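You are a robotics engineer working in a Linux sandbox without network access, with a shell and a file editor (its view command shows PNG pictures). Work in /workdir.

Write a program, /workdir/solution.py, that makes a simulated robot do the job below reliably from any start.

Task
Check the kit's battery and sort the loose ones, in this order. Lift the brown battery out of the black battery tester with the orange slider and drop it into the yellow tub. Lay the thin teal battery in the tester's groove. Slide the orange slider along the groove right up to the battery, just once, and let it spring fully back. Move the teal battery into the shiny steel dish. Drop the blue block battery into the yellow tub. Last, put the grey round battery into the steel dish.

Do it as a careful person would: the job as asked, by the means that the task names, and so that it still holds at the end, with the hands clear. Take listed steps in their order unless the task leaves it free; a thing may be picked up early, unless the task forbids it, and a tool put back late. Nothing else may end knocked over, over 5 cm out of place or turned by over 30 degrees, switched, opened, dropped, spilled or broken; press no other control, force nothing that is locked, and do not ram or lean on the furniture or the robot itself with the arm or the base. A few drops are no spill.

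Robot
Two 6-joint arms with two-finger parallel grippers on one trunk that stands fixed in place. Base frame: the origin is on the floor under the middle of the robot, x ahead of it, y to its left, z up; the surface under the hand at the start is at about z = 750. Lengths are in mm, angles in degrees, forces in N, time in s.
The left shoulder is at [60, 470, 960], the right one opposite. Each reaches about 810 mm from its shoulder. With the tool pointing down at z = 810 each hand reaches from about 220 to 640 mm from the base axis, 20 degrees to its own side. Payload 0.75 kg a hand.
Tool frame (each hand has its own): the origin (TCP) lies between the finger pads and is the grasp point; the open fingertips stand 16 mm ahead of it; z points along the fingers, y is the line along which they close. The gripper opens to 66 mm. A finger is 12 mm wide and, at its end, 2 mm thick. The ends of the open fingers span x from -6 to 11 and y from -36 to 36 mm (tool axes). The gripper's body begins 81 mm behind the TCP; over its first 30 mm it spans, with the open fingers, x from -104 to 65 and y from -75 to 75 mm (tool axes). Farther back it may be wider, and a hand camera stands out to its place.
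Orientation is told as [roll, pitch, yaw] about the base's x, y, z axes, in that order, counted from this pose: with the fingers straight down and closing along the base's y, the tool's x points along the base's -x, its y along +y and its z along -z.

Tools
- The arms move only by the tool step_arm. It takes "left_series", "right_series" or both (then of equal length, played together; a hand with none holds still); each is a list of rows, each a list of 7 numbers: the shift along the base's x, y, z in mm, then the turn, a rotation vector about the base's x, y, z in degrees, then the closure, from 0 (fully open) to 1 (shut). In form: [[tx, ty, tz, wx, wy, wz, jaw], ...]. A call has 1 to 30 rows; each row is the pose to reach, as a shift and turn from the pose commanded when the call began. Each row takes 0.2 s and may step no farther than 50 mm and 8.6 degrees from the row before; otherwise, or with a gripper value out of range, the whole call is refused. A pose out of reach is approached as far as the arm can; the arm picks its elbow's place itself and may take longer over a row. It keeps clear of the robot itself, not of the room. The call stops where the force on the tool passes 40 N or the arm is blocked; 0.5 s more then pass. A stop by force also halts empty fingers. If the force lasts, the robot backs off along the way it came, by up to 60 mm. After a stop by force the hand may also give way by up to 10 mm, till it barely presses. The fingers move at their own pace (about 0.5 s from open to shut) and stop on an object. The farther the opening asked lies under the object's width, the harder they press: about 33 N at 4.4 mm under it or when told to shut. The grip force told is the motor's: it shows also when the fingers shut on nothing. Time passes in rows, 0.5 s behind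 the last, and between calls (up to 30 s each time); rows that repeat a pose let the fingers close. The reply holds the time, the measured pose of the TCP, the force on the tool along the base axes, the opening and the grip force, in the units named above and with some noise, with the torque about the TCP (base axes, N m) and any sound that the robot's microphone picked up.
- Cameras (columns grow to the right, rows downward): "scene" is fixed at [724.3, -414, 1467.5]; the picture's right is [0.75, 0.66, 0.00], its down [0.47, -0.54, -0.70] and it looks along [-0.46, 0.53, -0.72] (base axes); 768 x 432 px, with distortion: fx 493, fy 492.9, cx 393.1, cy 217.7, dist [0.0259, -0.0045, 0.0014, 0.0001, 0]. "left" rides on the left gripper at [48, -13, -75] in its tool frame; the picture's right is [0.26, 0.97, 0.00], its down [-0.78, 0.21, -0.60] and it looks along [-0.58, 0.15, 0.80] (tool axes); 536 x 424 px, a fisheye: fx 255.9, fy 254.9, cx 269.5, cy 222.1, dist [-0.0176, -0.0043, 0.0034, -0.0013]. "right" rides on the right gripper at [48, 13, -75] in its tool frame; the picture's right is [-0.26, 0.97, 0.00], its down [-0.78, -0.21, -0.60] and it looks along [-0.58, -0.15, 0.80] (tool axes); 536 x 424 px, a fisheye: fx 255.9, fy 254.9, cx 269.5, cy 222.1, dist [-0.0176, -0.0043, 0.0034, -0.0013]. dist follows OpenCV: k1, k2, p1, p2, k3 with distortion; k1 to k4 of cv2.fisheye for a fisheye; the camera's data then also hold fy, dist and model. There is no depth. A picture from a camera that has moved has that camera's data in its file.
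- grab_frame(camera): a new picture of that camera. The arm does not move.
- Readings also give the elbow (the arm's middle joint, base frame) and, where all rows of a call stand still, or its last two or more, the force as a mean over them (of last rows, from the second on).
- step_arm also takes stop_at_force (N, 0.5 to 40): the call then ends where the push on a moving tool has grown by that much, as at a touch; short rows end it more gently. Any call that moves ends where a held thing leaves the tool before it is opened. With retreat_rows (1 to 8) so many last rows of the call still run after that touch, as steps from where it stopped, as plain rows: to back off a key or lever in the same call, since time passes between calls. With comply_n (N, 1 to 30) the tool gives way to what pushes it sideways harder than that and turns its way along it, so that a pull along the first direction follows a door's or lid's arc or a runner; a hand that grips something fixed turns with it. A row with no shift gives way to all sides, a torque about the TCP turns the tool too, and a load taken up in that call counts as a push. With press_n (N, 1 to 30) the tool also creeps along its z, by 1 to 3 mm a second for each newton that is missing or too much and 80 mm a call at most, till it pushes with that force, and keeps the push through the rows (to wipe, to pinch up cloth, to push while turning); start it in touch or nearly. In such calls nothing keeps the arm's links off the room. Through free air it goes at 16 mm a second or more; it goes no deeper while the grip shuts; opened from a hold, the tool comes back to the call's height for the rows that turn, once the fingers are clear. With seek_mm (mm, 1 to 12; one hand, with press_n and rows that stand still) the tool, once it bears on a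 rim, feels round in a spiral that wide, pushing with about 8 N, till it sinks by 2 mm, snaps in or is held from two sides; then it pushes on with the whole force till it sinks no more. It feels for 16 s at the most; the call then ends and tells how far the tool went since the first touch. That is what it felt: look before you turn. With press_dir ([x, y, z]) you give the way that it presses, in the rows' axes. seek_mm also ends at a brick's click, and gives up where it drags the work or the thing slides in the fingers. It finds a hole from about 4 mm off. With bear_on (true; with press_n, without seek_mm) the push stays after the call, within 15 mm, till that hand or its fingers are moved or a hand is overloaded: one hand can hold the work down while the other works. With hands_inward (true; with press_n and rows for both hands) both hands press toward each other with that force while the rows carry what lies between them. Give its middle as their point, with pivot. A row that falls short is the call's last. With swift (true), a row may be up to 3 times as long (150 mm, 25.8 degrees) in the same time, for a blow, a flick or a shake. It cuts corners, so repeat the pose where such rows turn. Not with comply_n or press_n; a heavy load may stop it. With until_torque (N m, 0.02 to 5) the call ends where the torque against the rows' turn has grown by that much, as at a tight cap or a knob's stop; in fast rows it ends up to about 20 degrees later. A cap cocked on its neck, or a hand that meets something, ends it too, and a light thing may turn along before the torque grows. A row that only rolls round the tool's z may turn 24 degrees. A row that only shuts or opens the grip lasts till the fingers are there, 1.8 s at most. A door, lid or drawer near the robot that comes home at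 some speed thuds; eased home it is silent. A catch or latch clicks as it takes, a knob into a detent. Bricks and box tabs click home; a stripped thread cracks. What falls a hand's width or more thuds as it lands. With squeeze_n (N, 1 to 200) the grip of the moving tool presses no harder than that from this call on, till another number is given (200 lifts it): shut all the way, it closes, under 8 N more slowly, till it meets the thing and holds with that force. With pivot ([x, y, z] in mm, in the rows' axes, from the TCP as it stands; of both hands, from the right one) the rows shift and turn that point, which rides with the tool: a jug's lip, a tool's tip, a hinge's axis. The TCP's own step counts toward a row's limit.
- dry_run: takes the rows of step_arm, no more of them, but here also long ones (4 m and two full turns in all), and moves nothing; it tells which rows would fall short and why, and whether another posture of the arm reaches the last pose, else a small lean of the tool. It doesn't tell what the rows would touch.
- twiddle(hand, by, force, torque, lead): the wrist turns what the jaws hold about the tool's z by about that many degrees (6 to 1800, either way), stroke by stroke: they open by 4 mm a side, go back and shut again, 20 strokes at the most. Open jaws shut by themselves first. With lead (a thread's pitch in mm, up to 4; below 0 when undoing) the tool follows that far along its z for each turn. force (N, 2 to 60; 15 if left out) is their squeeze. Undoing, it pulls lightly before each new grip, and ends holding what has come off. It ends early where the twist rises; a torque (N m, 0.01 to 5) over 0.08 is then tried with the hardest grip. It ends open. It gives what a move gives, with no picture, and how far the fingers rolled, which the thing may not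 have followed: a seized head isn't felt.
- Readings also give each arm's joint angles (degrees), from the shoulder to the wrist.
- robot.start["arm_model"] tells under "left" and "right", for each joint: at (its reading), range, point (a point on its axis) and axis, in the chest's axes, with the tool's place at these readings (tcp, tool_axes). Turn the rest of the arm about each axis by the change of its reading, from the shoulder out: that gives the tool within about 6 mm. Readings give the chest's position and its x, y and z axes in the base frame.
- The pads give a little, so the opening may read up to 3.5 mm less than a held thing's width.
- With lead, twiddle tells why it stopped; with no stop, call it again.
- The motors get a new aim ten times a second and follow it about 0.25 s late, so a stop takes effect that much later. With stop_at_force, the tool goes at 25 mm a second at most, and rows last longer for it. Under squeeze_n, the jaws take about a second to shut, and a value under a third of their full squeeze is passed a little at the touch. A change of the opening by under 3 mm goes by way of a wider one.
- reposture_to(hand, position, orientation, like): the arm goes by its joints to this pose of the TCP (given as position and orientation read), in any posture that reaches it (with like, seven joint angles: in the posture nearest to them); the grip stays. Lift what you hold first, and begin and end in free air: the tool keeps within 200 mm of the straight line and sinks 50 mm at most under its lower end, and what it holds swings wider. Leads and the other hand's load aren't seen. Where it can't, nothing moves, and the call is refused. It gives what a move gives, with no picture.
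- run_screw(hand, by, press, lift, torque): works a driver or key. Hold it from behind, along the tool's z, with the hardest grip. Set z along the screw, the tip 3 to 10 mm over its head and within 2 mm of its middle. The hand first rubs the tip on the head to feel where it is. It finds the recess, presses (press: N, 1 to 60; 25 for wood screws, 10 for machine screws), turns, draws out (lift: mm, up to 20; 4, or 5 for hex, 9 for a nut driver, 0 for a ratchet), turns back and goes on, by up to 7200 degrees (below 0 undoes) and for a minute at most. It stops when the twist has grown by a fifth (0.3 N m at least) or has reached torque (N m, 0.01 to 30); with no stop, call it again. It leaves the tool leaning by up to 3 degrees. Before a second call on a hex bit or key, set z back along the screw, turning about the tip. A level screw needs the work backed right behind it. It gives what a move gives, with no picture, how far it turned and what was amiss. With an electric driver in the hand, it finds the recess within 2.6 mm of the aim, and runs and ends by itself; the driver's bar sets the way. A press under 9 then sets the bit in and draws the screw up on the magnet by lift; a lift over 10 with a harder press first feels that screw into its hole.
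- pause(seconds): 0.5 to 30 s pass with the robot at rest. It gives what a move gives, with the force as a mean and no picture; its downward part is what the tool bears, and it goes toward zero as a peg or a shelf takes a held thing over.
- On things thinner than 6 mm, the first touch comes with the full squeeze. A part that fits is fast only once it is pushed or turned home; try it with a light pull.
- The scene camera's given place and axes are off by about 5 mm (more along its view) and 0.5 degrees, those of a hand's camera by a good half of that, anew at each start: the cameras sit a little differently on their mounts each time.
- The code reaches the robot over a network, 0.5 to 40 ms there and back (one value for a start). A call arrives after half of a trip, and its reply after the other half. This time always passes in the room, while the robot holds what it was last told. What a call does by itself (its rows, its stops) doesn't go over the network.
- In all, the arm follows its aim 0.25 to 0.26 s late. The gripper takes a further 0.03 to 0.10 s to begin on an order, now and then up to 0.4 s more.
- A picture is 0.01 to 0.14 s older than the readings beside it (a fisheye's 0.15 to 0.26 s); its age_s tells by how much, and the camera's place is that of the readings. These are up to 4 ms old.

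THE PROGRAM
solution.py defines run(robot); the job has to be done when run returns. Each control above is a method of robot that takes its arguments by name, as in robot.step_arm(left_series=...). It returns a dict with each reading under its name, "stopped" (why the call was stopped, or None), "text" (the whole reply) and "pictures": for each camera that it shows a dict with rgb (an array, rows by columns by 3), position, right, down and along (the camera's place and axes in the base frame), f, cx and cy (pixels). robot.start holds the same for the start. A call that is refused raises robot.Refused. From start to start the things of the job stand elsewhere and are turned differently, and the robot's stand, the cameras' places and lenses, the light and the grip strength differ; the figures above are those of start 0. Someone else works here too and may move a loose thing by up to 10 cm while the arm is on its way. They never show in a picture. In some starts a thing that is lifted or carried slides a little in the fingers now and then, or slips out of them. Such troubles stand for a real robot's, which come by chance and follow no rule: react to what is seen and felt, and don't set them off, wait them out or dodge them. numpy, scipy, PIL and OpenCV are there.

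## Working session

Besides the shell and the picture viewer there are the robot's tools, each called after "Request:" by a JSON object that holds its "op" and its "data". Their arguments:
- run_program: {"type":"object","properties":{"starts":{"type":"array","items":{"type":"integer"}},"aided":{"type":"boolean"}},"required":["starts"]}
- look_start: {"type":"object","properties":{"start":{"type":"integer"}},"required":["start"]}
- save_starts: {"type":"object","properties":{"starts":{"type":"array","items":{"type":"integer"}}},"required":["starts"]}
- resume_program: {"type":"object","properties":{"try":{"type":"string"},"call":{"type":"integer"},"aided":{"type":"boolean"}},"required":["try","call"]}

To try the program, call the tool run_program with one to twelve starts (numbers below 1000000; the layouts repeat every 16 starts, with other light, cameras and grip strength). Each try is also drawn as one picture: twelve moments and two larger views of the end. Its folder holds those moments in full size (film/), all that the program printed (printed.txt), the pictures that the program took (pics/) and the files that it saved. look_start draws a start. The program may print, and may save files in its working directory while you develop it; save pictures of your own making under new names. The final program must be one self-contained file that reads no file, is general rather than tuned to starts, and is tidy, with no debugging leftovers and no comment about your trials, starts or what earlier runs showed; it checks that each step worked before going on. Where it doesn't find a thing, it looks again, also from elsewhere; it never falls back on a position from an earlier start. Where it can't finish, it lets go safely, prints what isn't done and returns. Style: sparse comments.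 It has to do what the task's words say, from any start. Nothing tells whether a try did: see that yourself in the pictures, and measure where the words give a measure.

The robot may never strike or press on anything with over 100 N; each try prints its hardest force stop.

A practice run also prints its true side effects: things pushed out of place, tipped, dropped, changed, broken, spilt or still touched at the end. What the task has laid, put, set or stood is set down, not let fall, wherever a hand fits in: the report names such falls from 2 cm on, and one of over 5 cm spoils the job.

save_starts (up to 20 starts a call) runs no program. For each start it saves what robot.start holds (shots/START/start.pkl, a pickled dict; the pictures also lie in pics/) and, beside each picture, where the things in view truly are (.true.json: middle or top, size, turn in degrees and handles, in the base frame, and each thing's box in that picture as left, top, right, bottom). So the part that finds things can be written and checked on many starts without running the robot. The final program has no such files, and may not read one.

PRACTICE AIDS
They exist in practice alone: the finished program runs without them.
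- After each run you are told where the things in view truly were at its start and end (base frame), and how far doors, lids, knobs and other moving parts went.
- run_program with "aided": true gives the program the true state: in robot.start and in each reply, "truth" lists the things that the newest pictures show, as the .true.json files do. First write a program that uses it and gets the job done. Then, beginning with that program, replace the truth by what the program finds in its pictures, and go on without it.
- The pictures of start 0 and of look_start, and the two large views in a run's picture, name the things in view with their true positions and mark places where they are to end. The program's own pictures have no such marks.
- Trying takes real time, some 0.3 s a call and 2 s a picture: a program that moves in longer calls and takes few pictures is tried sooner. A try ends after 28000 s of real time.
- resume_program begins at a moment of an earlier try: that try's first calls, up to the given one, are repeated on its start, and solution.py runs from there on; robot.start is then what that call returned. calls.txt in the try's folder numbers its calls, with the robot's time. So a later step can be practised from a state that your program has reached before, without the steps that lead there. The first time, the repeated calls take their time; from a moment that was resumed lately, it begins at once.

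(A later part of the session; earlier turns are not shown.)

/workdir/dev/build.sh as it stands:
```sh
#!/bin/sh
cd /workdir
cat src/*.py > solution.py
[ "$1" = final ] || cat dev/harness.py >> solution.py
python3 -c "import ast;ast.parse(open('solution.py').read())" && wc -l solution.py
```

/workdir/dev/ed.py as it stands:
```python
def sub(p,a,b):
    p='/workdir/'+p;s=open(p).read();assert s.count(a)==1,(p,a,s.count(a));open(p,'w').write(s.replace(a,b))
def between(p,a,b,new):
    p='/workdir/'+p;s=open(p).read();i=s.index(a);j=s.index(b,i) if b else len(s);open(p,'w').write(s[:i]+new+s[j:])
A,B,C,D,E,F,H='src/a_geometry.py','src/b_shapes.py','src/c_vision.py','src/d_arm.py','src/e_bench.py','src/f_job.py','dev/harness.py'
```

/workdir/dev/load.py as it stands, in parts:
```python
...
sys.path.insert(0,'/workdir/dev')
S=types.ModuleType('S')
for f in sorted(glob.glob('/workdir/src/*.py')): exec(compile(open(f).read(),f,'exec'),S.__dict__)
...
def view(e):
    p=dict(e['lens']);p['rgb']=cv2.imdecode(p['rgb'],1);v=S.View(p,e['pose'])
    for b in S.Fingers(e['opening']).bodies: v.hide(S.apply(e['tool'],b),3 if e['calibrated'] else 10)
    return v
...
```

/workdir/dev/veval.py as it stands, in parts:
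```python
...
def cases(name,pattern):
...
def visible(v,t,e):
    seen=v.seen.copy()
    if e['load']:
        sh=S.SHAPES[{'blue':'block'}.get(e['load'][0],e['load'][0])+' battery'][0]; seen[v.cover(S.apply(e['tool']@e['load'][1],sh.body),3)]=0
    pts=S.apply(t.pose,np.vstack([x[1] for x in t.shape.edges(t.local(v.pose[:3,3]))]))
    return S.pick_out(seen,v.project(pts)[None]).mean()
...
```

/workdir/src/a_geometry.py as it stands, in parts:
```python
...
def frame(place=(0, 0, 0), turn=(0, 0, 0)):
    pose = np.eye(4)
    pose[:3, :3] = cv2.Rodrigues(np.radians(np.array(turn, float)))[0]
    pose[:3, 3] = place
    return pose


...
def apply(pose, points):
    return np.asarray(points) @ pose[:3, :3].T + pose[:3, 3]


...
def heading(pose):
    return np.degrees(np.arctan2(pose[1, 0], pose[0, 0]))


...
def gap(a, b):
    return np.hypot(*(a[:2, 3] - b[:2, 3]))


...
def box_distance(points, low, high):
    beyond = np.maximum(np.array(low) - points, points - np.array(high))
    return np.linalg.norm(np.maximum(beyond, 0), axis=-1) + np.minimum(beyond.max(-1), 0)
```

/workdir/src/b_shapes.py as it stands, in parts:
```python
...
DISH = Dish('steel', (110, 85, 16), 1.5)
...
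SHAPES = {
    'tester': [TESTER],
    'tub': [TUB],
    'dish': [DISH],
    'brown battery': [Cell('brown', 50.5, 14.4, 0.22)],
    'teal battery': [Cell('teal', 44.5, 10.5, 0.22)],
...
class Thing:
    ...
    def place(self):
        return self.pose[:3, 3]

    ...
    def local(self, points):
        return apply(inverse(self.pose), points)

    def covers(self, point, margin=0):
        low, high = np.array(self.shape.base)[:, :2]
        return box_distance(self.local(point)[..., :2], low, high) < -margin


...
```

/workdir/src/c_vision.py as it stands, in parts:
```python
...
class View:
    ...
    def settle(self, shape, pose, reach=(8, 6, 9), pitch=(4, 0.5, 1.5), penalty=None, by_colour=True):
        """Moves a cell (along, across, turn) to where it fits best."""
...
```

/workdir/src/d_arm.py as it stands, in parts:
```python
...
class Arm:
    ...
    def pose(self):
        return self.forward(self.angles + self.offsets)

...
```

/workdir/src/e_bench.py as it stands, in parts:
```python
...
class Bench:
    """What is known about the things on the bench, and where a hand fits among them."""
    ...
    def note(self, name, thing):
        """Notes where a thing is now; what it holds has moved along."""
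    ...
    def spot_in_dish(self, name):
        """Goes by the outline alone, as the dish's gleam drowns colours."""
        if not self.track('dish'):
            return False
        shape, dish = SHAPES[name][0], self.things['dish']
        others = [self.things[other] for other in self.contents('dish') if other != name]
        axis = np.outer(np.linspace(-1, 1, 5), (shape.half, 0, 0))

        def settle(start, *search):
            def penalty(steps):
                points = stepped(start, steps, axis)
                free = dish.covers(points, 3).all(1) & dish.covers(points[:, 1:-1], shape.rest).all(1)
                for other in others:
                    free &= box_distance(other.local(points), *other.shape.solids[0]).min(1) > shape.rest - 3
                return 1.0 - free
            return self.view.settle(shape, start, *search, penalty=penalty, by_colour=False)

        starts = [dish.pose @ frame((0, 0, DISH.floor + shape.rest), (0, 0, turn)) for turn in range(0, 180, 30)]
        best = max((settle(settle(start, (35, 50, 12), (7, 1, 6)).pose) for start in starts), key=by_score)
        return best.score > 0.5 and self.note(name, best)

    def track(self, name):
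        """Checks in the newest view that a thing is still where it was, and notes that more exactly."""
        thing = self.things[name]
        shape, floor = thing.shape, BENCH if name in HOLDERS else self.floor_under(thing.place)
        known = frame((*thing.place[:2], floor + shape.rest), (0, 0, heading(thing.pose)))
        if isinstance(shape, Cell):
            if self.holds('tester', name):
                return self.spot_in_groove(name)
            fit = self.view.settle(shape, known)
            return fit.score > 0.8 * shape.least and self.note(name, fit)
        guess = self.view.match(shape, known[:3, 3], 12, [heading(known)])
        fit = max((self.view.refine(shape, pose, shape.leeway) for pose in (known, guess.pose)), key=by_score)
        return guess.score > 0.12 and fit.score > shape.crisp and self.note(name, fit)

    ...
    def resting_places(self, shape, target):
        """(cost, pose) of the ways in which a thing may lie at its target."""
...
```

View /tmp/b.png

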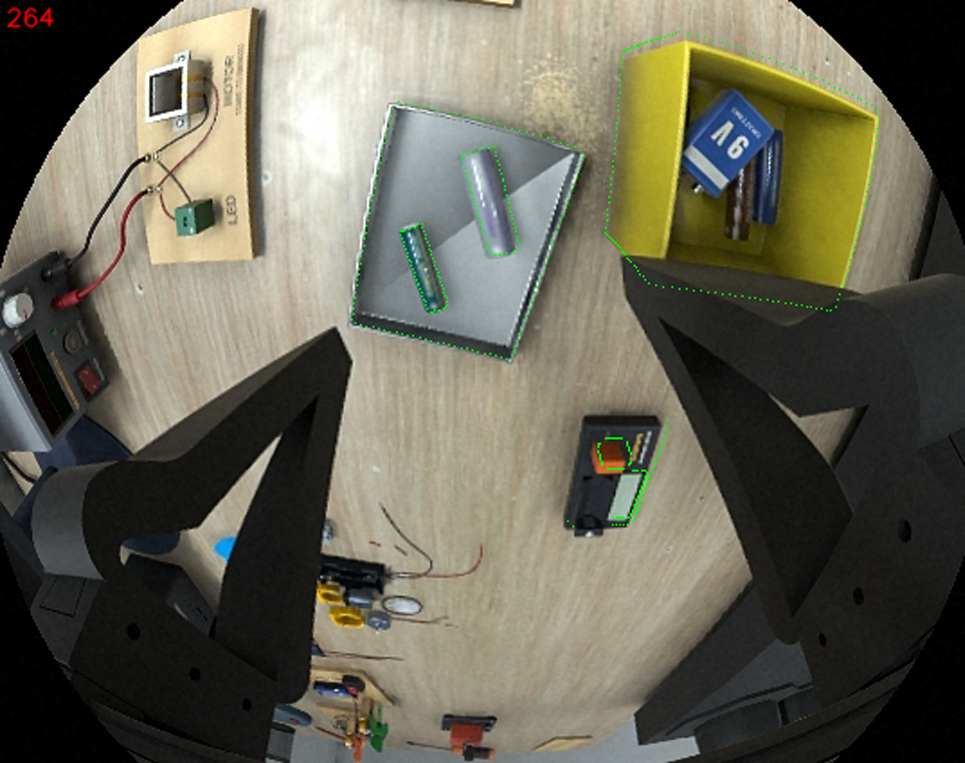

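```bash
cd /workdir/dev && cat > indish.py <<'EOF'
from veval import *
from multiprocessing import Pool
def one(c):
    r,e,state,dist,ang=c
    if e['load']: return None
    v=view(e); dish=state['dish']
    if visible(v,dish,e)<0.75: return None
    name='grey battery'; sh=S.SHAPES[name][0]
    g=state.get(name); inside=g is not None and dish.covers(g.place) and g.place[2]<770
    b=S.Bench([]); b.view=v; b.things={'dish':S.Thing(dish.shape,dish.pose.copy())}
    t=state.get('teal battery'); hast=t is not None and dish.covers(t.place) and t.place[2]<770
    if hast: b.things['teal battery']=S.Thing(t.shape,t.pose.copy())
    if inside: b.things[name]=S.Thing(sh,g.pose.copy())
    if not b.track('dish'): return None
    if hast: b.track('teal battery')
    d=b.things['dish']; rng=np.random.default_rng(e['n'])
    if inside: want=b.things[name].pose.copy(); want[2,3]=d.place[2]+S.DISH.floor+sh.rest
    else:
        opts=[p for c,p in b.resting_places(sh,'dish') if not hast or S.box_distance(b.things['teal battery'].local(S.apply(p,sh.skin)),*t.shape.solids[0]).min()>6]
        want=opts[rng.integers(len(opts))]; b.things[name]=S.Thing(sh,want)
    loc=v.settle(sh,want,(8,6,9),(4,.5,1.5),by_colour=False)
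    ok=b.spot_in_dish(name); f=b.things[name]
    return r,e['n'],int(inside),int(hast),round(float(loc.score),2),ok,round(float(f.score),2) if ok else 0,round(float(S.gap(f.pose,want)),0) if ok else -1
if __name__=='__main__':
    cs=[c for c in cases('dish',sys.argv[1])]
    with Pool(2) as p: res=[x for x in p.map(one,cs) if x]
    for k in (1,0):
        R=[x for x in res if x[2]==k]
        print('inside' if k else 'absent',len(R),'local',sorted(x[4] for x in R))
        print('  global ok',sum(x[5] for x in R),'wrong place',[(x[0],x[1],x[6]) for x in R if x[5] and (not k or x[7]>8)],'missed',[(x[0],x[1],x[4]) for x in R if k and not x[5]])
EOF
time python3 indish.py '025*,024*,023*,022*,020*,018*,015*'
```

```text
Traceback (most recent call last):
  File "/workdir/dev/indish.py", line 26, in <module>
    with Pool(2) as p: res=[x for x in p.map(one,cs) if x]
                                       ~~~~~^^^^^^^^
    return self._map_async(func, iterable, mapstar, chunksize).get()
           ~~~~~~~~~~~~~~~~~~~~~~~~~~~~~~~~~~~~~~~~~~~~~~~~~~~~~~~^^
    raise self._value
    put(task)
    ~~~^^^^^^
    self._send_bytes(_ForkingPickler.dumps(obj))
                     ~~~~~~~~~~~~~~~~~~~~~^^^^^
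    cls(buf, protocol).dump(obj)
    ~~~~~~~~~~~~~~~~~~~~~~~^^^^^
_pickle.PicklingError: Can't pickle <class 'S.Thing'>: import of module 'S' failed

real	0m9.353s
user	0m4.750s
sys	0m1.558s
```

```bash
cd /workdir/dev && sed -i "s/^S=types.ModuleType('S')/S=types.ModuleType('S'); sys.modules['S']=S/" load.py && time python3 indish.py '025*,024*,023*,022*,020*,018*,015*'
```

```text
multiprocessing.pool.RemoteTraceback: 
"""
Traceback (most recent call last):
  File "/workdir/dev/indish.py", line 15, in one
    if hast: b.track('teal battery')
             ~~~~~~~^^^^^^^^^^^^^^^^
  File "/workdir/src/e_bench.py", line 122, in track
    if self.holds('tester', name):
       ~~~~~~~~~~^^^^^^^^^^^^^^^^
  File "/workdir/src/e_bench.py", line 43, in holds
    thing, holder = self.things[name], self.things[target]
                                       ~~~~~~~~~~~^^^^^^^^
KeyError: 'tester'
"""

The above exception was the direct cause of the following exception:

Traceback (most recent call last):
  File "/workdir/dev/indish.py", line 26, in <module>
    with Pool(2) as p: res=[x for x in p.map(one,cs) if x]
                                       ~~~~~^^^^^^^^
KeyError: 'tester'

real	0m56.650s
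user	1m6.607s
sys	0m4.321s
```

```bash
cd /workdir/dev && sed -i "s/b.things={'dish':S.Thing(dish.shape,dish.pose.copy())}/b.things={'dish':S.Thing(dish.shape,dish.pose.copy()),'tester':state['tester']}/" indish.py && time python3 indish.py '025*,024*,023*,022*,020*,018*,015*'
```

```text
inside 20 local [0.47, 0.56, 0.59, 0.63, 0.65, 0.7, 0.71, 0.71, 0.72, 0.72, 0.73, 0.73, 0.74, 0.74, 0.74, 0.74, 0.75, 0.76, 0.79, 0.8]
  global ok 20 wrong place [('024s19', 266, 0.59), ('025s28', 264, 0.54)] missed []
absent 150 local [0.02, 0.02, 0.03, 0.04, 0.05, 0.05, 0.06, 0.08, 0.09, 0.09, 0.1, 0.1, 0.11, 0.12, 0.12, 0.13, 0.13, 0.13, 0.13, 0.13, 0.13, 0.13, 0.13, 0.13, 0.14, 0.14, 0.14, 0.14, 0.15, 0.15, 0.15, 0.15, 0.15, 0.15, 0.15, 0.16, 0.16, 0.16, 0.16, 0.16, 0.16, 0.17, 0.17, 0.17, 0.17, 0.17, 0.17, 0.17, 0.17, 0.17, 0.17, 0.17, 0.18, 0.18, 0.18, 0.18, 0.18, 0.18, 0.19, 0.19, 0.19, 0.19, 0.19, 0.19, 0.2, 0.2, 0.2, 0.2, 0.2, 0.2, 0.2, 0.2, 0.2, 0.21, 0.21, 0.21, 0.21, 0.21, 0.22, 0.22, 0.22, 0.22, 0.22, 0.23, 0.23, 0.23, 0.23, 0.23, 0.24, 0.24, 0.24, 0.24, 0.24, 0.24, 0.25, 0.25, 0.25, 0.25, 0.25, 0.25, 0.26, 0.26, 0.26, 0.26, 0.27, 0.27, 0.27, 0.27, 0.27, 0.27, 0.27, 0.28, 0.28, 0.28, 0.28, 0.29, 0.29, 0.29, 0.3, 0.3, 0.3, 0.31, 0.31, 0.31, 0.32, 0.32, 0.34, 0.34, 0.34, 0.35, 0.36, 0.36, 0.36, 0.36, 0.36, 0.38, 0.38, 0.41, 0.41, 0.43, 0.43, 0.43, 0.44, 0.46, 0.46, 0.46, 0.47, 0.47, 0.49, 0.53]
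  global ok 51 wrong place [('015s0', 32, 0.51), ('015s2', 29, 0.5), ('015s2', 94, 0.52), ('015s2', 96, 0.52), ('015s4', 81, 0.51), ('015s5', 30, 0.51), ('015s6', 82, 0.54), ('015s6', 99, 0.55), ('018s10', 101, 0.51), ('018s11', 57, 0.53), ('018s12', 29, 0.51), ('018s12', 86, 0.55), ('018s12', 127, 0.53), ('018s12', 150, 0.61), ('018s7', 31, 0.55), ('018s7', 150, 0.59), ('018s9', 101, 0.53), ('020s10', 104, 0.51), ('020s11', 56, 0.53), ('020s13', 32, 0.57), ('020s14', 81, 0.5), ('020s15', 33, 0.53), ('020s8', 89, 0.54), ('022s15', 32, 0.56), ('022s15', 68, 0.51), ('022s15', 180, 0.58), ('022s24', 27, 0.51), ('022s24', 71, 0.53), ('022s24', 98, 0.51), ('023s17', 51, 0.53), ('023s17', 70, 0.6), ('023s22', 101, 0.53), ('023s22', 121, 0.53), ('023s24', 26, 0.51), ('023s24', 46, 0.53), ('023s24', 47, 0.52), ('023s24', 97, 0.51), ('024s19', 64, 0.5), ('024s19', 70, 0.52), ('024s24', 27, 0.51), ('024s24', 49, 0.54), ('024s24', 99, 0.51), ('024s28', 103, 0.55), ('024s28', 146, 0.55), ('025s21', 198, 0.56), ('025s24', 27, 0.51), ('025s24', 47, 0.53), ('025s24', 101, 0.5), ('025s24', 160, 0.61), ('025s28', 124, 0.55), ('025s28', 212, 0.7)] missed []
real	3m56.500s
user	6m26.965s
sys	0m9.804s
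```

```bash
cd /workdir/dev && cat > /tmp/e.py <<'EOF'
from ed import *
sub(E,'''        """Goes by the outline alone, as the dish's gleam drowns colours."""''','''        """Goes by the outline alone, as the dish's gleam drowns colours; away from the last place it must be plain."""''')
between(E,"        starts = [dish.pose @ frame((0, 0, DISH.floor","    def track(",'''        height, left_at = dish.place[2] + DISH.floor + shape.rest, self.things[name]
        stayed = settle(frame((*left_at.place[:2], height), (0, 0, heading(left_at.pose))))
        if stayed.score > 0.44:
            return self.note(name, stayed)
        starts = [frame((*dish.place[:2], height), (0, 0, turn)) for turn in range(0, 180, 30)]
        best = max((settle(settle(start, (35, 50, 12), (7, 1, 6)).pose) for start in starts), key=by_score)
        return best.score > 0.62 and self.note(name, best)

''')
EOF
PYTHONPATH=. python3 /tmp/e.py && sed -n '/def spot_in_dish/,/def track/p' ../src/e_bench.py && time python3 indish.py '025*,024*,023*,022*' | cut -c1-700; cd .. && dev/build.sh
```

```text
    def spot_in_dish(self, name):
        """Goes by the outline alone, as the dish's gleam drowns colours; away from the last place it must be plain."""
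        if not self.track('dish'):
            return False
        shape, dish = SHAPES[name][0], self.things['dish']
        others = [self.things[other] for other in self.contents('dish') if other != name]
        axis = np.outer(np.linspace(-1, 1, 5), (shape.half, 0, 0))

        def settle(start, *search):
            def penalty(steps):
                points = stepped(start, steps, axis)
                free = dish.covers(points, 3).all(1) & dish.covers(points[:, 1:-1], shape.rest).all(1)
                for other in others:
                    free &= box_distance(other.local(points), *other.shape.solids[0]).min(1) > shape.rest - 3
                return 1.0 - free
            return self.view.settle(shape, start, *search, penalty=penalty, by_colour=False)

        height, left_at = dish.place[2] + DISH.floor + shape.rest, self.things[name]
        stayed = settle(frame((*left_at.place[:2], height), (0, 0, heading(left_at.pose))))
        if stayed.score > 0.44:
            return self.note(name, stayed)
        starts = [frame((*dish.place[:2], height), (0, 0, turn)) for turn in range(0, 180, 30)]
        best = max((settle(settle(start, (35, 50, 12), (7, 1, 6)).pose) for start in starts), key=by_score)
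        return best.score > 0.62 and self.note(name, best)

    def track(self, name):
inside 7 local [0.47, 0.7, 0.71, 0.73, 0.73, 0.74, 0.75]
  global ok 7 wrong place [] missed []
absent 73 local [0.03, 0.04, 0.05, 0.08, 0.11, 0.13, 0.13, 0.13, 0.13, 0.13, 0.13, 0.14, 0.15, 0.15, 0.15, 0.15, 0.16, 0.17, 0.17, 0.17, 0.17, 0.17, 0.18, 0.18, 0.18, 0.19, 0.2, 0.2, 0.2, 0.2, 0.21, 0.21, 0.21, 0.21, 0.22, 0.22, 0.22, 0.23, 0.23, 0.24, 0.24, 0.24, 0.25, 0.25, 0.26, 0.26, 0.26, 0.27, 0.27, 0.27, 0.27, 0.28, 0.29, 0.29, 0.3, 0.3, 0.31, 0.32, 0.32, 0.34, 0.34, 0.36, 0.36, 0.41, 0.43, 0.43, 0.43, 0.44, 0.46, 0.46, 0.46, 0.47, 0.47]
  global ok 7 wrong place [('022s24', 27, 0.44), ('023s17', 49, 0.47), ('023s17', 70, 0.64), ('024s24', 27, 0.46), ('025s24', 27, 0.46), ('025s24', 160, 0.46), ('025s28', 212, 0.72)] missed []
1582 solution.py
real	0m55.988s
user	1m33.350s
sys	0m8.289s
```

Request:
{"op": "run_program", "data": {"starts": [56,57,58,59,60,61,62,63], "aided": true}}

```text
start 56: the program ran to its end; ended at 358 s after 199 calls; force stops 0; side effects: none; picture: runs/026_start56/film.png
truly, at the start (base frame, mm): double-a battery middle [420.0, 111.0, 771.0], turned -90.0 degrees; spent battery tub middle [395.0, -80.0, 785.0], turned -90.0 degrees; triple-a battery middle [599.0, 174.0, 755.0], turned -90.0 degrees; tester groove top [420.0, 111.0, 764.0], turned -90.0 degrees; tester slider middle [420.0, 78.0, 773.0], slid to -0.0 (shut 0.0, open 14.0); steel parts dish middle [587.0, 49.0, 758.0], turned -153.0 degrees; block battery middle [307.0, 224.0, 774.0], turned 73.0 degrees; rechargeable battery middle [406.0, 366.0, 757.0], turned 12.0 degrees; double-a battery middle [375.0, -80.0, 760.0], turned -82.0 degrees; triple-a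 battery middle [398.0, -83.0, 758.0], turned -99.0 degrees; triple-a battery middle [418.0, -74.0, 758.0], turned -86.0 degrees; battery tester middle [410.0, 110.0, 764.0], turned -90.0 degrees; red holder lead middle [526.0, 236.0, 751.0]; black motor lead middle [551.0, 335.0, 751.0]; red motor lead middle [552.0, 341.0, 751.0]; large pulley middle [565.0, 306.0, 751.0], turned -103.0 degrees
truly, at the end (base frame, mm): double-a battery middle [376.0, -78.0, 760.0], turned -84.0 degrees; spent battery tub middle [395.0, -80.0, 785.0], turned -90.0 degrees; triple-a battery middle [564.0, 48.0, 757.0], turned -63.0 degrees; tester groove top [434.0, 106.0, 764.0], turned -92.0 degrees; tester slider middle [433.0, 72.0, 773.0], slid to -0.0 (shut 0.0, open 14.0); steel parts dish middle [585.0, 47.0, 758.0], turned -153.0 degrees; block battery middle [404.0, -62.0, 768.0], turned -50.0 degrees; rechargeable battery middle [611.0, 56.0, 759.0], turned -63.0 degrees; microfibre cloth middle [342.0, -482.0, 753.0], its own corners [[239.0, -375.0, 753.0], [233.0, -579.0, 753.0], [439.0, -586.0, 753.0], [445.0, -381.0, 754.0]], 100% lying open; sponge middle [530.0, -410.0, 766.0]; red motor lead middle [552.0, 341.0, 751.0]; black motor lead middle [551.0, 335.0, 751.0]; large pulley middle [565.0, 306.0, 751.0], turned -103.0 degrees; drive belt middle [570.0, 306.0, 751.0]; round motor middle [596.0, 333.0, 756.0], turned -90.0 degrees; red holder lead middle [526.0, 236.0, 751.0]
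truly, parts that move: tester slider slides from 0 (shut) to 14 (open) mm: -0 at the start, -0 to 12.7 on the way, -0 at the end; connector lever six turns from 0 (shut) to 16 (open) degrees: -0 at the start, -0 to -0 on the way, -0 at the end; connector lever seven turns from 0 (shut) to 16 (open) degrees: -0 at the start, -0 to -0 on the way, -0 at the end; connector lever five turns from 0 (shut) to 16 (open) degrees: -0 at the start, -0 to -0 on the way, -0 at the end; holder second spring slides from 0 (shut) to 9 (open) mm: -0 at the start, -0 to -0 on the way, -0 at the end; sprung jaw slides from 0 (shut) to 3 (open) mm: -0 at the start, -0 to -0 on the way, -0 at the end; connector lever three turns from 0 (shut) to 16 (open) degrees: -0 at the start, -0 to -0 on the way, -0 at the end; connector lever one turns from 0 (shut) to 16 (open) degrees: -0 at the start, -0 to -0 on the way, -0 at the end

start 57: the program ran to its end; ended at 310 s after 176 calls; force stops 0; side effects: none; picture: runs/026_start57/film.png
truly, at the start (base frame, mm): double-a battery middle [370.0, 61.0, 771.0], turned -90.0 degrees; spent battery tub middle [345.0, -130.0, 785.0], turned -90.0 degrees; triple-a battery middle [549.0, 124.0, 755.0], turned -90.0 degrees; tester groove top [370.0, 61.0, 764.0], turned -90.0 degrees; tester slider middle [370.0, 28.0, 773.0], slid to -0.0 (shut 0.0, open 14.0); steel parts dish middle [513.0, 4.0, 758.0], turned -133.0 degrees; block battery middle [262.0, 175.0, 774.0], turned 45.0 degrees; rechargeable battery middle [374.0, 194.0, 757.0], turned -110.0 degrees; double-a battery middle [325.0, -130.0, 760.0], turned -82.0 degrees; triple-a battery middle [348.0, -133.0, 758.0], turned -99.0 degrees; triple-a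 battery middle [368.0, -124.0, 758.0], turned -86.0 degrees; drilled plywood offcut middle [465.0, -212.0, 754.0], turned -8.0 degrees; battery tester middle [360.0, 60.0, 764.0], turned -90.0 degrees; red holder lead middle [476.0, 186.0, 751.0]; black motor lead middle [501.0, 285.0, 751.0]; red motor lead middle [501.0, 291.0, 751.0]
truly, at the end (base frame, mm): double-a battery middle [324.0, -120.0, 760.0], turned -85.0 degrees; spent battery tub middle [345.0, -130.0, 785.0], turned -90.0 degrees; triple-a battery middle [518.0, 22.0, 757.0], turned -44.0 degrees; tester groove top [385.0, 60.0, 764.0], turned -87.0 degrees; tester slider middle [386.0, 26.0, 773.0], slid to -0.0 (shut 0.0, open 14.0); steel parts dish middle [512.0, 2.0, 758.0], turned -133.0 degrees; block battery middle [348.0, -112.0, 761.0], turned -175.0 degrees; rechargeable battery middle [504.0, -12.0, 759.0], turned -72.0 degrees; microfibre cloth middle [292.0, -532.0, 753.0], its own corners [[189.0, -425.0, 753.0], [183.0, -629.0, 753.0], [389.0, -636.0, 753.0], [395.0, -431.0, 754.0]], 100% lying open; sponge middle [480.0, -460.0, 766.0]; dynamo crank middle [457.0, 687.0, 818.0], turned to 0.0 degrees (shut 0.0, open 360.0); propeller middle [589.0, 571.0, 810.0], turned -82.0 degrees; black motor lead middle [501.0, 285.0, 751.0]; hand dynamo middle [460.0, 720.0, 773.0], turned -95.0 degrees; fan switch middle [613.0, 477.0, 776.0], turned to -14.0 degrees (shut -14.0, open 14.0); black panel lead middle [586.0, 405.0, 751.0]
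truly, parts that move: tester slider slides from 0 (shut) to 14 (open) mm: -0 at the start, -0 to 12.7 on the way, -0 at the end; connector lever five turns from 0 (shut) to 16 (open) degrees: -0 at the start, -0 to -0 on the way, -0 at the end; connector lever eight turns from 0 (shut) to 16 (open) degrees: -0 at the start, -0 to -0 on the way, -0 at the end; holder second spring slides from 0 (shut) to 9 (open) mm: -0 at the start, -0 to -0 on the way, -0 at the end; connector lever seven turns from 0 (shut) to 16 (open) degrees: -0 at the start, -0 to -0 on the way, -0 at the end; dynamo crank turns from 0 (shut) to 360 (open) degrees: 0 at the start, 0 to 0 on the way, 0 at the end; fan switch turns from -14 (shut) to 14 (open) degrees: -14 at the start, -14 to -14 on the way, -14 at the end; sprung jaw slides from 0 (shut) to 3 (open) mm: -0 at the start, -0 to -0 on the way, -0 at the end

start 58: the program ran to its end; ended at 338 s after 186 calls; force stops 0; side effects: none; picture: runs/026_start58/film.png
truly, at the start (base frame, mm): double-a battery middle [370.0, 61.0, 771.0], turned -90.0 degrees; spent battery tub middle [345.0, -130.0, 785.0], turned -90.0 degrees; triple-a battery middle [549.0, 124.0, 755.0], turned -90.0 degrees; tester groove top [370.0, 61.0, 764.0], turned -90.0 degrees; tester slider middle [370.0, 28.0, 773.0], slid to -0.0 (shut 0.0, open 14.0); steel parts dish middle [527.0, -1.0, 758.0], turned -91.0 degrees; block battery middle [288.0, 175.0, 774.0], turned -19.0 degrees; rechargeable battery middle [341.0, 313.0, 757.0], turned -169.0 degrees; triple-a battery middle [368.0, -124.0, 758.0], turned -86.0 degrees; double-a battery middle [325.0, -130.0, 760.0], turned -82.0 degrees; triple-a battery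 middle [348.0, -133.0, 758.0], turned -99.0 degrees; battery tester middle [360.0, 60.0, 764.0], turned -90.0 degrees; red holder lead middle [476.0, 186.0, 751.0]; black holder lead middle [505.0, 164.0, 751.0]; drilled plywood offcut middle [465.0, -212.0, 754.0], turned -8.0 degrees; large pulley middle [515.0, 256.0, 751.0], turned -103.0 degrees
truly, at the end (base frame, mm): double-a battery middle [328.0, -125.0, 760.0], turned -85.0 degrees; spent battery tub middle [345.0, -130.0, 785.0], turned -90.0 degrees; triple-a battery middle [527.0, 19.0, 757.0], turned -32.0 degrees; tester groove top [378.0, 59.0, 764.0], turned -90.0 degrees; tester slider middle [378.0, 26.0, 773.0], slid to -0.0 (shut 0.0, open 14.0); steel parts dish middle [528.0, -1.0, 758.0], turned -91.0 degrees; block battery middle [358.0, -103.0, 767.0], turned 85.0 degrees; rechargeable battery middle [528.0, -24.0, 759.0], turned -32.0 degrees; microfibre cloth middle [292.0, -532.0, 753.0], its own corners [[189.0, -425.0, 753.0], [183.0, -629.0, 753.0], [389.0, -636.0, 753.0], [395.0, -431.0, 754.0]], 100% lying open; sponge middle [480.0, -460.0, 766.0]; red motor lead middle [501.0, 291.0, 751.0]; black motor lead middle [501.0, 285.0, 751.0]; drilled plywood offcut middle [465.0, -212.0, 754.0], turned -8.0 degrees; large pulley middle [515.0, 256.0, 751.0], turned -103.0 degrees; round motor middle [546.0, 283.0, 756.0], turned -90.0 degrees; drive belt middle [520.0, 256.0, 751.0]
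truly, parts that move: tester slider slides from 0 (shut) to 14 (open) mm: -0 at the start, -0 to 12.7 on the way, -0 at the end; holder second spring slides from 0 (shut) to 9 (open) mm: -0 at the start, -0 to -0 on the way, -0 at the end; connector lever seven turns from 0 (shut) to 16 (open) degrees: -0 at the start, -0 to -0 on the way, -0 at the end; connector lever five turns from 0 (shut) to 16 (open) degrees: -0 at the start, -0 to -0 on the way, -0 at the end; connector lever eight turns from 0 (shut) to 16 (open) degrees: -0 at the start, -0 to -0 on the way, -0 at the end; sprung jaw slides from 0 (shut) to 3 (open) mm: -0 at the start, -0 to -0 on the way, -0 at the end; fan switch turns from -14 (shut) to 14 (open) degrees: -14 at the start, -14 to -14 on the way, -14 at the end; dynamo crank turns from 0 (shut) to 360 (open) degrees: 0 at the start, 0 to 0 on the way, 0 at the end

start 59: the program ran to its end; ended at 307 s after 166 calls; force stops 0; side effects: none; picture: runs/026_start59/film.png
truly, at the start (base frame, mm): double-a battery middle [370.0, 111.0, 771.0], turned -90.0 degrees; spent battery tub middle [345.0, -80.0, 785.0], turned -90.0 degrees; triple-a battery middle [549.0, 174.0, 755.0], turned -90.0 degrees; tester groove top [370.0, 111.0, 764.0], turned -90.0 degrees; tester slider middle [370.0, 78.0, 773.0], slid to -0.0 (shut 0.0, open 14.0); steel parts dish middle [569.0, 59.0, 758.0], turned 74.0 degrees; block battery middle [307.0, 214.0, 774.0], turned 102.0 degrees; rechargeable battery middle [351.0, 249.0, 757.0], turned 103.0 degrees; double-a battery middle [325.0, -80.0, 760.0], turned -82.0 degrees; triple-a battery middle [348.0, -83.0, 758.0], turned -99.0 degrees; triple-a battery middle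 [368.0, -74.0, 758.0], turned -86.0 degrees; drilled plywood offcut middle [465.0, -162.0, 754.0], turned -8.0 degrees; battery tester middle [360.0, 110.0, 764.0], turned -90.0 degrees; red holder lead middle [476.0, 236.0, 751.0]; black motor lead middle [501.0, 335.0, 751.0]; red motor lead middle [502.0, 341.0, 751.0]
truly, at the end (base frame, mm): double-a battery middle [326.0, -79.0, 760.0], turned -84.0 degrees; spent battery tub middle [345.0, -80.0, 785.0], turned -90.0 degrees; triple-a battery middle [568.0, 79.0, 757.0], turned -17.0 degrees; tester groove top [377.0, 106.0, 764.0], turned -93.0 degrees; tester slider middle [375.0, 72.0, 773.0], slid to -0.0 (shut 0.0, open 14.0); steel parts dish middle [570.0, 58.0, 758.0], turned 74.0 degrees; block battery middle [359.0, -98.0, 768.0], turned 102.0 degrees; rechargeable battery middle [351.0, 249.0, 757.0], turned 103.0 degrees; microfibre cloth middle [292.0, -482.0, 753.0], its own corners [[189.0, -375.0, 753.0], [183.0, -579.0, 753.0], [389.0, -586.0, 753.0], [395.0, -381.0, 754.0]], 100% lying open; sponge middle [480.0, -410.0, 766.0]; red motor lead middle [502.0, 341.0, 751.0]; black motor lead middle [501.0, 335.0, 751.0]; large pulley middle [515.0, 306.0, 751.0], turned -103.0 degrees; drive belt middle [520.0, 306.0, 751.0]; round motor middle [546.0, 333.0, 756.0], turned -90.0 degrees; propeller middle [589.0, 621.0, 810.0], turned -82.0 degrees
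truly, parts that move: tester slider slides from 0 (shut) to 14 (open) mm: -0 at the start, -0 to 12.7 on the way, -0 at the end; connector lever seven turns from 0 (shut) to 16 (open) degrees: -0 at the start, -0 to -0 on the way, -0 at the end; connector lever five turns from 0 (shut) to 16 (open) degrees: -0 at the start, -0 to -0 on the way, -0 at the end; holder second spring slides from 0 (shut) to 9 (open) mm: -0 at the start, -0 to -0 on the way, -0 at the end; round motor shaft turns from 0 (shut) to 360 (open) degrees: -0 at the start, -0 to -0 on the way, -0 at the end; connector lever eight turns from 0 (shut) to 16 (open) degrees: -0 at the start, -0 to -0 on the way, -0 at the end; sprung jaw slides from 0 (shut) to 3 (open) mm: -0 at the start, -0 to -0 on the way, -0 at the end; connector lever six turns from 0 (shut) to 16 (open) degrees: -0 at the start, -0 to -0 on the way, -0 at the end
Stopped: the hand does not come to rest over the grey battery. Not done: put the grey battery into the dish.

start 60: the program ran to its end; ended at 372 s after 207 calls; force stops 0; side effects: none; picture: runs/026_start60/film.png
truly, at the start (base frame, mm): double-a battery middle [370.0, 11.0, 771.0], turned -90.0 degrees; spent battery tub middle [345.0, -180.0, 785.0], turned -90.0 degrees; triple-a battery middle [549.0, 74.0, 755.0], turned -90.0 degrees; tester groove top [370.0, 11.0, 764.0], turned -90.0 degrees; tester slider middle [370.0, -22.0, 773.0], slid to -0.0 (shut 0.0, open 14.0); steel parts dish middle [461.0, -135.0, 758.0], turned -104.0 degrees; block battery middle [308.0, 98.0, 774.0], turned 33.0 degrees; rechargeable battery middle [369.0, 256.0, 757.0], turned -46.0 degrees; double-a battery middle [325.0, -180.0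, 760.0], turned -82.0 degrees; triple-a battery middle [368.0, -174.0, 758.0], turned -86.0 degrees; triple-a battery middle [348.0, -183.0, 758.0], turned -99.0 degrees; battery tester middle [360.0, 10.0, 764.0], turned -90.0 degrees; red holder lead middle [476.0, 136.0, 751.0]; black holder lead middle [505.0, 114.0, 751.0]; large pulley middle [515.0, 206.0, 751.0], turned -103.0 degrees; red motor lead middle [501.0, 241.0, 751.0]
truly, at the end (base frame, mm): double-a battery middle [325.0, -184.0, 760.0], turned -87.0 degrees; spent battery tub middle [345.0, -180.0, 785.0], turned -90.0 degrees; triple-a battery middle [477.0, -117.0, 757.0], turned -73.0 degrees; tester groove top [377.0, 15.0, 764.0], turned -88.0 degrees; tester slider middle [378.0, -19.0, 773.0], slid to -0.0 (shut 0.0, open 14.0); steel parts dish middle [461.0, -135.0, 758.0], turned -104.0 degrees; block battery middle [346.0, -189.0, 774.0], turned 4.0 degrees; rechargeable battery middle [448.0, -150.0, 759.0], turned -74.0 degrees; microfibre cloth middle [292.0, -582.0, 753.0], its own corners [[189.0, -475.0, 753.0], [183.0, -679.0, 753.0], [389.0, -686.0, 753.0], [395.0, -481.0, 754.0]], 100% lying open; dynamo crank middle [457.0, 637.0, 818.0], turned to 0.0 degrees (shut 0.0, open 360.0); sponge middle [480.0, -510.0, 766.0]; hand dynamo middle [460.0, 670.0, 773.0], turned -95.0 degrees; propeller middle [589.0, 521.0, 810.0], turned -82.0 degrees; drilled plywood offcut middle [465.0, -262.0, 754.0], turned -8.0 degrees; double-a battery middle [311.0, -181.0, 760.0], turned -87.0 degrees; triple-a battery middle [382.0, -173.0, 758.0], turned -90.0 degrees
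truly, parts that move: tester slider slides from 0 (shut) to 14 (open) mm: -0 at the start, -0 to 12.7 on the way, -0 at the end; connector lever seven turns from 0 (shut) to 16 (open) degrees: -0 at the start, -0 to -0 on the way, -0 at the end; connector lever five turns from 0 (shut) to 16 (open) degrees: -0 at the start, -0 to -0 on the way, -0 at the end; holder second spring slides from 0 (shut) to 9 (open) mm: -0 at the start, -0 to -0 on the way, -0 at the end; dynamo crank turns from 0 (shut) to 360 (open) degrees: 0 at the start, 0 to 0 on the way, 0 at the end; sprung jaw slides from 0 (shut) to 3 (open) mm: -0 at the start, -0 to -0 on the way, -0 at the end; connector lever eight turns from 0 (shut) to 16 (open) degrees: -0 at the start, -0 to -0 on the way, -0 at the end; red rocker turns from -14 (shut) to 14 (open) degrees: 14 at the start, 14 to 14 on the way, 14 at the end

start 61: the program ran to its end; ended at 287 s after 172 calls; force stops 0; side effects: none; picture: runs/026_start61/film.png
truly, at the start (base frame, mm): double-a battery middle [370.0, 111.0, 771.0], turned -90.0 degrees; spent battery tub middle [345.0, -80.0, 785.0], turned -90.0 degrees; triple-a battery middle [549.0, 174.0, 755.0], turned -90.0 degrees; tester groove top [370.0, 111.0, 764.0], turned -90.0 degrees; tester slider middle [370.0, 78.0, 773.0], slid to -0.0 (shut 0.0, open 14.0); steel parts dish middle [509.0, 54.0, 758.0], turned -109.0 degrees; block battery middle [285.0, 200.0, 774.0], turned -90.0 degrees; rechargeable battery middle [369.0, 235.0, 757.0], turned 15.0 degrees; triple-a battery middle [368.0, -74.0, 758.0], turned -86.0 degrees; double-a battery middle [325.0, -80.0, 760.0], turned -82.0 degrees; triple-a battery middle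 [348.0, -83.0, 758.0], turned -99.0 degrees; battery tester middle [360.0, 110.0, 764.0], turned -90.0 degrees; drilled plywood offcut middle [465.0, -162.0, 754.0], turned -8.0 degrees; test jig middle [595.0, -95.0, 764.0], turned -94.0 degrees; sprung jaw middle [601.0, -124.0, 767.0], slid to -0.0 (shut 0.0, open 3.0); black holder lead middle [505.0, 214.0, 751.0]
truly, at the end (base frame, mm): double-a battery middle [328.0, -81.0, 760.0], turned -80.0 degrees; spent battery tub middle [345.0, -80.0, 785.0], turned -90.0 degrees; triple-a battery middle [507.0, 76.0, 757.0], turned -17.0 degrees; tester groove top [379.0, 107.0, 764.0], turned -91.0 degrees; tester slider middle [378.0, 74.0, 773.0], slid to -0.0 (shut 0.0, open 14.0); steel parts dish middle [509.0, 55.0, 758.0], turned -109.0 degrees; block battery middle [345.0, -75.0, 770.0], turned -89.0 degrees; rechargeable battery middle [504.0, 35.0, 759.0], turned 11.0 degrees; microfibre cloth middle [292.0, -482.0, 753.0], its own corners [[189.0, -375.0, 753.0], [183.0, -579.0, 753.0], [389.0, -586.0, 753.0], [395.0, -381.0, 754.0]], 100% lying open; sponge middle [480.0, -410.0, 766.0]; red motor lead middle [501.0, 341.0, 751.0]; black motor lead middle [501.0, 335.0, 751.0]; large pulley middle [515.0, 306.0, 751.0], turned -103.0 degrees; drive belt middle [520.0, 306.0, 751.0]; round motor middle [546.0, 334.0, 756.0], turned -90.0 degrees; small pulley middle [531.0, 301.0, 752.0], turned -103.0 degrees
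truly, parts that move: tester slider slides from 0 (shut) to 14 (open) mm: -0 at the start, -0 to 12.7 on the way, -0 at the end; sprung jaw slides from 0 (shut) to 3 (open) mm: -0 at the start, -0 to -0 on the way, -0 at the end; connector lever seven turns from 0 (shut) to 16 (open) degrees: -0 at the start, -0 to -0 on the way, -0 at the end; connector lever five turns from 0 (shut) to 16 (open) degrees: -0 at the start, -0 to -0 on the way, -0 at the end; connector lever eight turns from 0 (shut) to 16 (open) degrees: -0 at the start, -0 to -0 on the way, -0 at the end; holder second spring slides from 0 (shut) to 9 (open) mm: -0 at the start, -0 to -0 on the way, -0 at the end; connector lever six turns from 0 (shut) to 16 (open) degrees: -0 at the start, -0 to -0 on the way, -0 at the end; connector lever three turns from 0 (shut) to 16 (open) degrees: -0 at the start, -0 to -0 on the way, -0 at the end

start 62: the program ran to its end; ended at 303 s after 181 calls; force stops 0; side effects: none; picture: runs/026_start62/film.png
truly, at the start (base frame, mm): double-a battery middle [370.0, 111.0, 771.0], turned -90.0 degrees; spent battery tub middle [345.0, -80.0, 785.0], turned -90.0 degrees; triple-a battery middle [549.0, 174.0, 755.0], turned -90.0 degrees; tester groove top [370.0, 111.0, 764.0], turned -90.0 degrees; tester slider middle [370.0, 78.0, 773.0], slid to -0.0 (shut 0.0, open 14.0); steel parts dish middle [478.0, 49.0, 758.0], turned 71.0 degrees; block battery middle [257.0, 216.0, 774.0], turned -58.0 degrees; rechargeable battery middle [365.0, 352.0, 757.0], turned -76.0 degrees; double-a battery middle [325.0, -80.0, 760.0], turned -82.0 degrees; triple-a battery middle [348.0, -83.0, 758.0], turned -99.0 degrees; triple-a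 battery middle [368.0, -74.0, 758.0], turned -86.0 degrees; battery tester middle [360.0, 110.0, 764.0], turned -90.0 degrees; drilled plywood offcut middle [465.0, -162.0, 754.0], turned -8.0 degrees; red holder lead middle [476.0, 236.0, 751.0]; test jig middle [595.0, -95.0, 764.0], turned -94.0 degrees; sprung jaw middle [601.0, -124.0, 767.0], slid to -0.0 (shut 0.0, open 3.0)
truly, at the end (base frame, mm): spent battery tub middle [345.0, -80.0, 785.0], turned -90.0 degrees; triple-a battery middle [489.0, 65.0, 757.0], turned -46.0 degrees; tester groove top [381.0, 108.0, 764.0], turned -90.0 degrees; tester slider middle [381.0, 75.0, 773.0], slid to -0.0 (shut 0.0, open 14.0); steel parts dish middle [485.0, 47.0, 758.0], turned 72.0 degrees; block battery middle [327.0, -81.0, 766.0], turned 147.0 degrees; rechargeable battery middle [468.0, 29.0, 759.0], turned -79.0 degrees; microfibre cloth middle [292.0, -482.0, 753.0], its own corners [[189.0, -375.0, 753.0], [183.0, -579.0, 753.0], [389.0, -586.0, 753.0], [395.0, -381.0, 754.0]], 100% lying open; sponge middle [480.0, -410.0, 766.0]; red motor lead middle [502.0, 341.0, 751.0]; black motor lead middle [501.0, 335.0, 751.0]; large pulley middle [515.0, 306.0, 751.0], turned -103.0 degrees; drive belt middle [520.0, 306.0, 751.0]; round motor middle [546.0, 333.0, 756.0], turned -90.0 degrees; small pulley middle [531.0, 301.0, 752.0], turned -103.0 degrees; black panel lead middle [586.0, 455.0, 751.0]
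truly, parts that move: tester slider slides from 0 (shut) to 14 (open) mm: -0 at the start, -0 to 12.6 on the way, -0 at the end; sprung jaw slides from 0 (shut) to 3 (open) mm: -0 at the start, -0 to -0 on the way, -0 at the end; holder second spring slides from 0 (shut) to 9 (open) mm: -0 at the start, -0 to -0 on the way, -0 at the end; connector lever seven turns from 0 (shut) to 16 (open) degrees: -0 at the start, -0 to -0 on the way, -0 at the end; connector lever five turns from 0 (shut) to 16 (open) degrees: -0 at the start, -0 to -0 on the way, -0 at the end; connector lever eight turns from 0 (shut) to 16 (open) degrees: -0 at the start, -0 to -0 on the way, -0 at the end; dynamo crank turns from 0 (shut) to 360 (open) degrees: 0 at the start, 0 to 0 on the way, 0 at the end; connector lever six turns from 0 (shut) to 16 (open) degrees: -0 at the start, -0 to -0 on the way, -0 at the end

start 63: the program ran to its end; ended at 292 s after 164 calls; force stops 0; side effects: none; picture: runs/026_start63/film.png
truly, at the start (base frame, mm): double-a battery middle [370.0, 111.0, 771.0], turned -90.0 degrees; spent battery tub middle [345.0, -80.0, 785.0], turned -90.0 degrees; triple-a battery middle [549.0, 174.0, 755.0], turned -90.0 degrees; tester groove top [370.0, 111.0, 764.0], turned -90.0 degrees; tester slider middle [370.0, 78.0, 773.0], slid to -0.0 (shut 0.0, open 14.0); steel parts dish middle [492.0, 45.0, 758.0], turned 82.0 degrees; block battery middle [272.0, 208.0, 774.0], turned -95.0 degrees; rechargeable battery middle [373.0, 228.0, 757.0], turned -63.0 degrees; double-a battery middle [325.0, -80.0, 760.0], turned -82.0 degrees; triple-a battery middle [368.0, -74.0, 758.0], turned -86.0 degrees; triple-a battery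 middle [348.0, -83.0, 758.0], turned -99.0 degrees; battery tester middle [360.0, 110.0, 764.0], turned -90.0 degrees; drilled plywood offcut middle [465.0, -162.0, 754.0], turned -8.0 degrees; red holder lead middle [476.0, 236.0, 751.0]; test jig middle [595.0, -95.0, 764.0], turned -94.0 degrees; sprung jaw middle [601.0, -124.0, 767.0], slid to -0.0 (shut 0.0, open 3.0)
truly, at the end (base frame, mm): double-a battery middle [331.0, -77.0, 760.0], turned -89.0 degrees; spent battery tub middle [345.0, -80.0, 785.0], turned -90.0 degrees; triple-a battery middle [495.0, 65.0, 757.0], turned -38.0 degrees; tester groove top [375.0, 105.0, 764.0], turned -90.0 degrees; tester slider middle [375.0, 71.0, 773.0], slid to -0.0 (shut 0.0, open 14.0); steel parts dish middle [492.0, 45.0, 758.0], turned 82.0 degrees; block battery middle [368.0, -91.0, 785.0], turned -63.0 degrees; rechargeable battery middle [373.0, 228.0, 757.0], turned -63.0 degrees; microfibre cloth middle [292.0, -482.0, 753.0], its own corners [[189.0, -375.0, 753.0], [183.0, -579.0, 753.0], [389.0, -586.0, 753.0], [395.0, -381.0, 754.0]], 100% lying open; sponge middle [480.0, -410.0, 766.0]; red motor lead middle [501.0, 341.0, 751.0]; black motor lead middle [501.0, 335.0, 751.0]; dynamo crank middle [457.0, 737.0, 818.0], turned to 0.0 degrees (shut 0.0, open 360.0); large pulley middle [515.0, 306.0, 751.0], turned -103.0 degrees; propeller middle [589.0, 621.0, 810.0], turned -82.0 degrees; drive belt middle [520.0, 306.0, 751.0]
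truly, parts that move: tester slider slides from 0 (shut) to 14 (open) mm: -0 at the start, -0 to 12.7 on the way, -0 at the end; sprung jaw slides from 0 (shut) to 3 (open) mm: -0 at the start, -0 to -0 on the way, -0 at the end; connector lever seven turns from 0 (shut) to 16 (open) degrees: -0 at the start, -0 to -0 on the way, -0 at the end; connector lever five turns from 0 (shut) to 16 (open) degrees: -0 at the start, -0 to -0 on the way, -0 at the end; holder second spring slides from 0 (shut) to 9 (open) mm: -0 at the start, -0 to -0 on the way, -0 at the end; connector lever eight turns from 0 (shut) to 16 (open) degrees: -0 at the start, -0 to -0 on the way, -0 at the end; dynamo crank turns from 0 (shut) to 360 (open) degrees: 0 at the start, 0 to 0 on the way, 0 at the end; round motor shaft turns from 0 (shut) to 360 (open) degrees: -0 at the start, -0 to -0 on the way, -0 at the end
Stopped: no hand can take the block battery. Not done: drop the block battery into the tub; put the grey battery into the dish.
```

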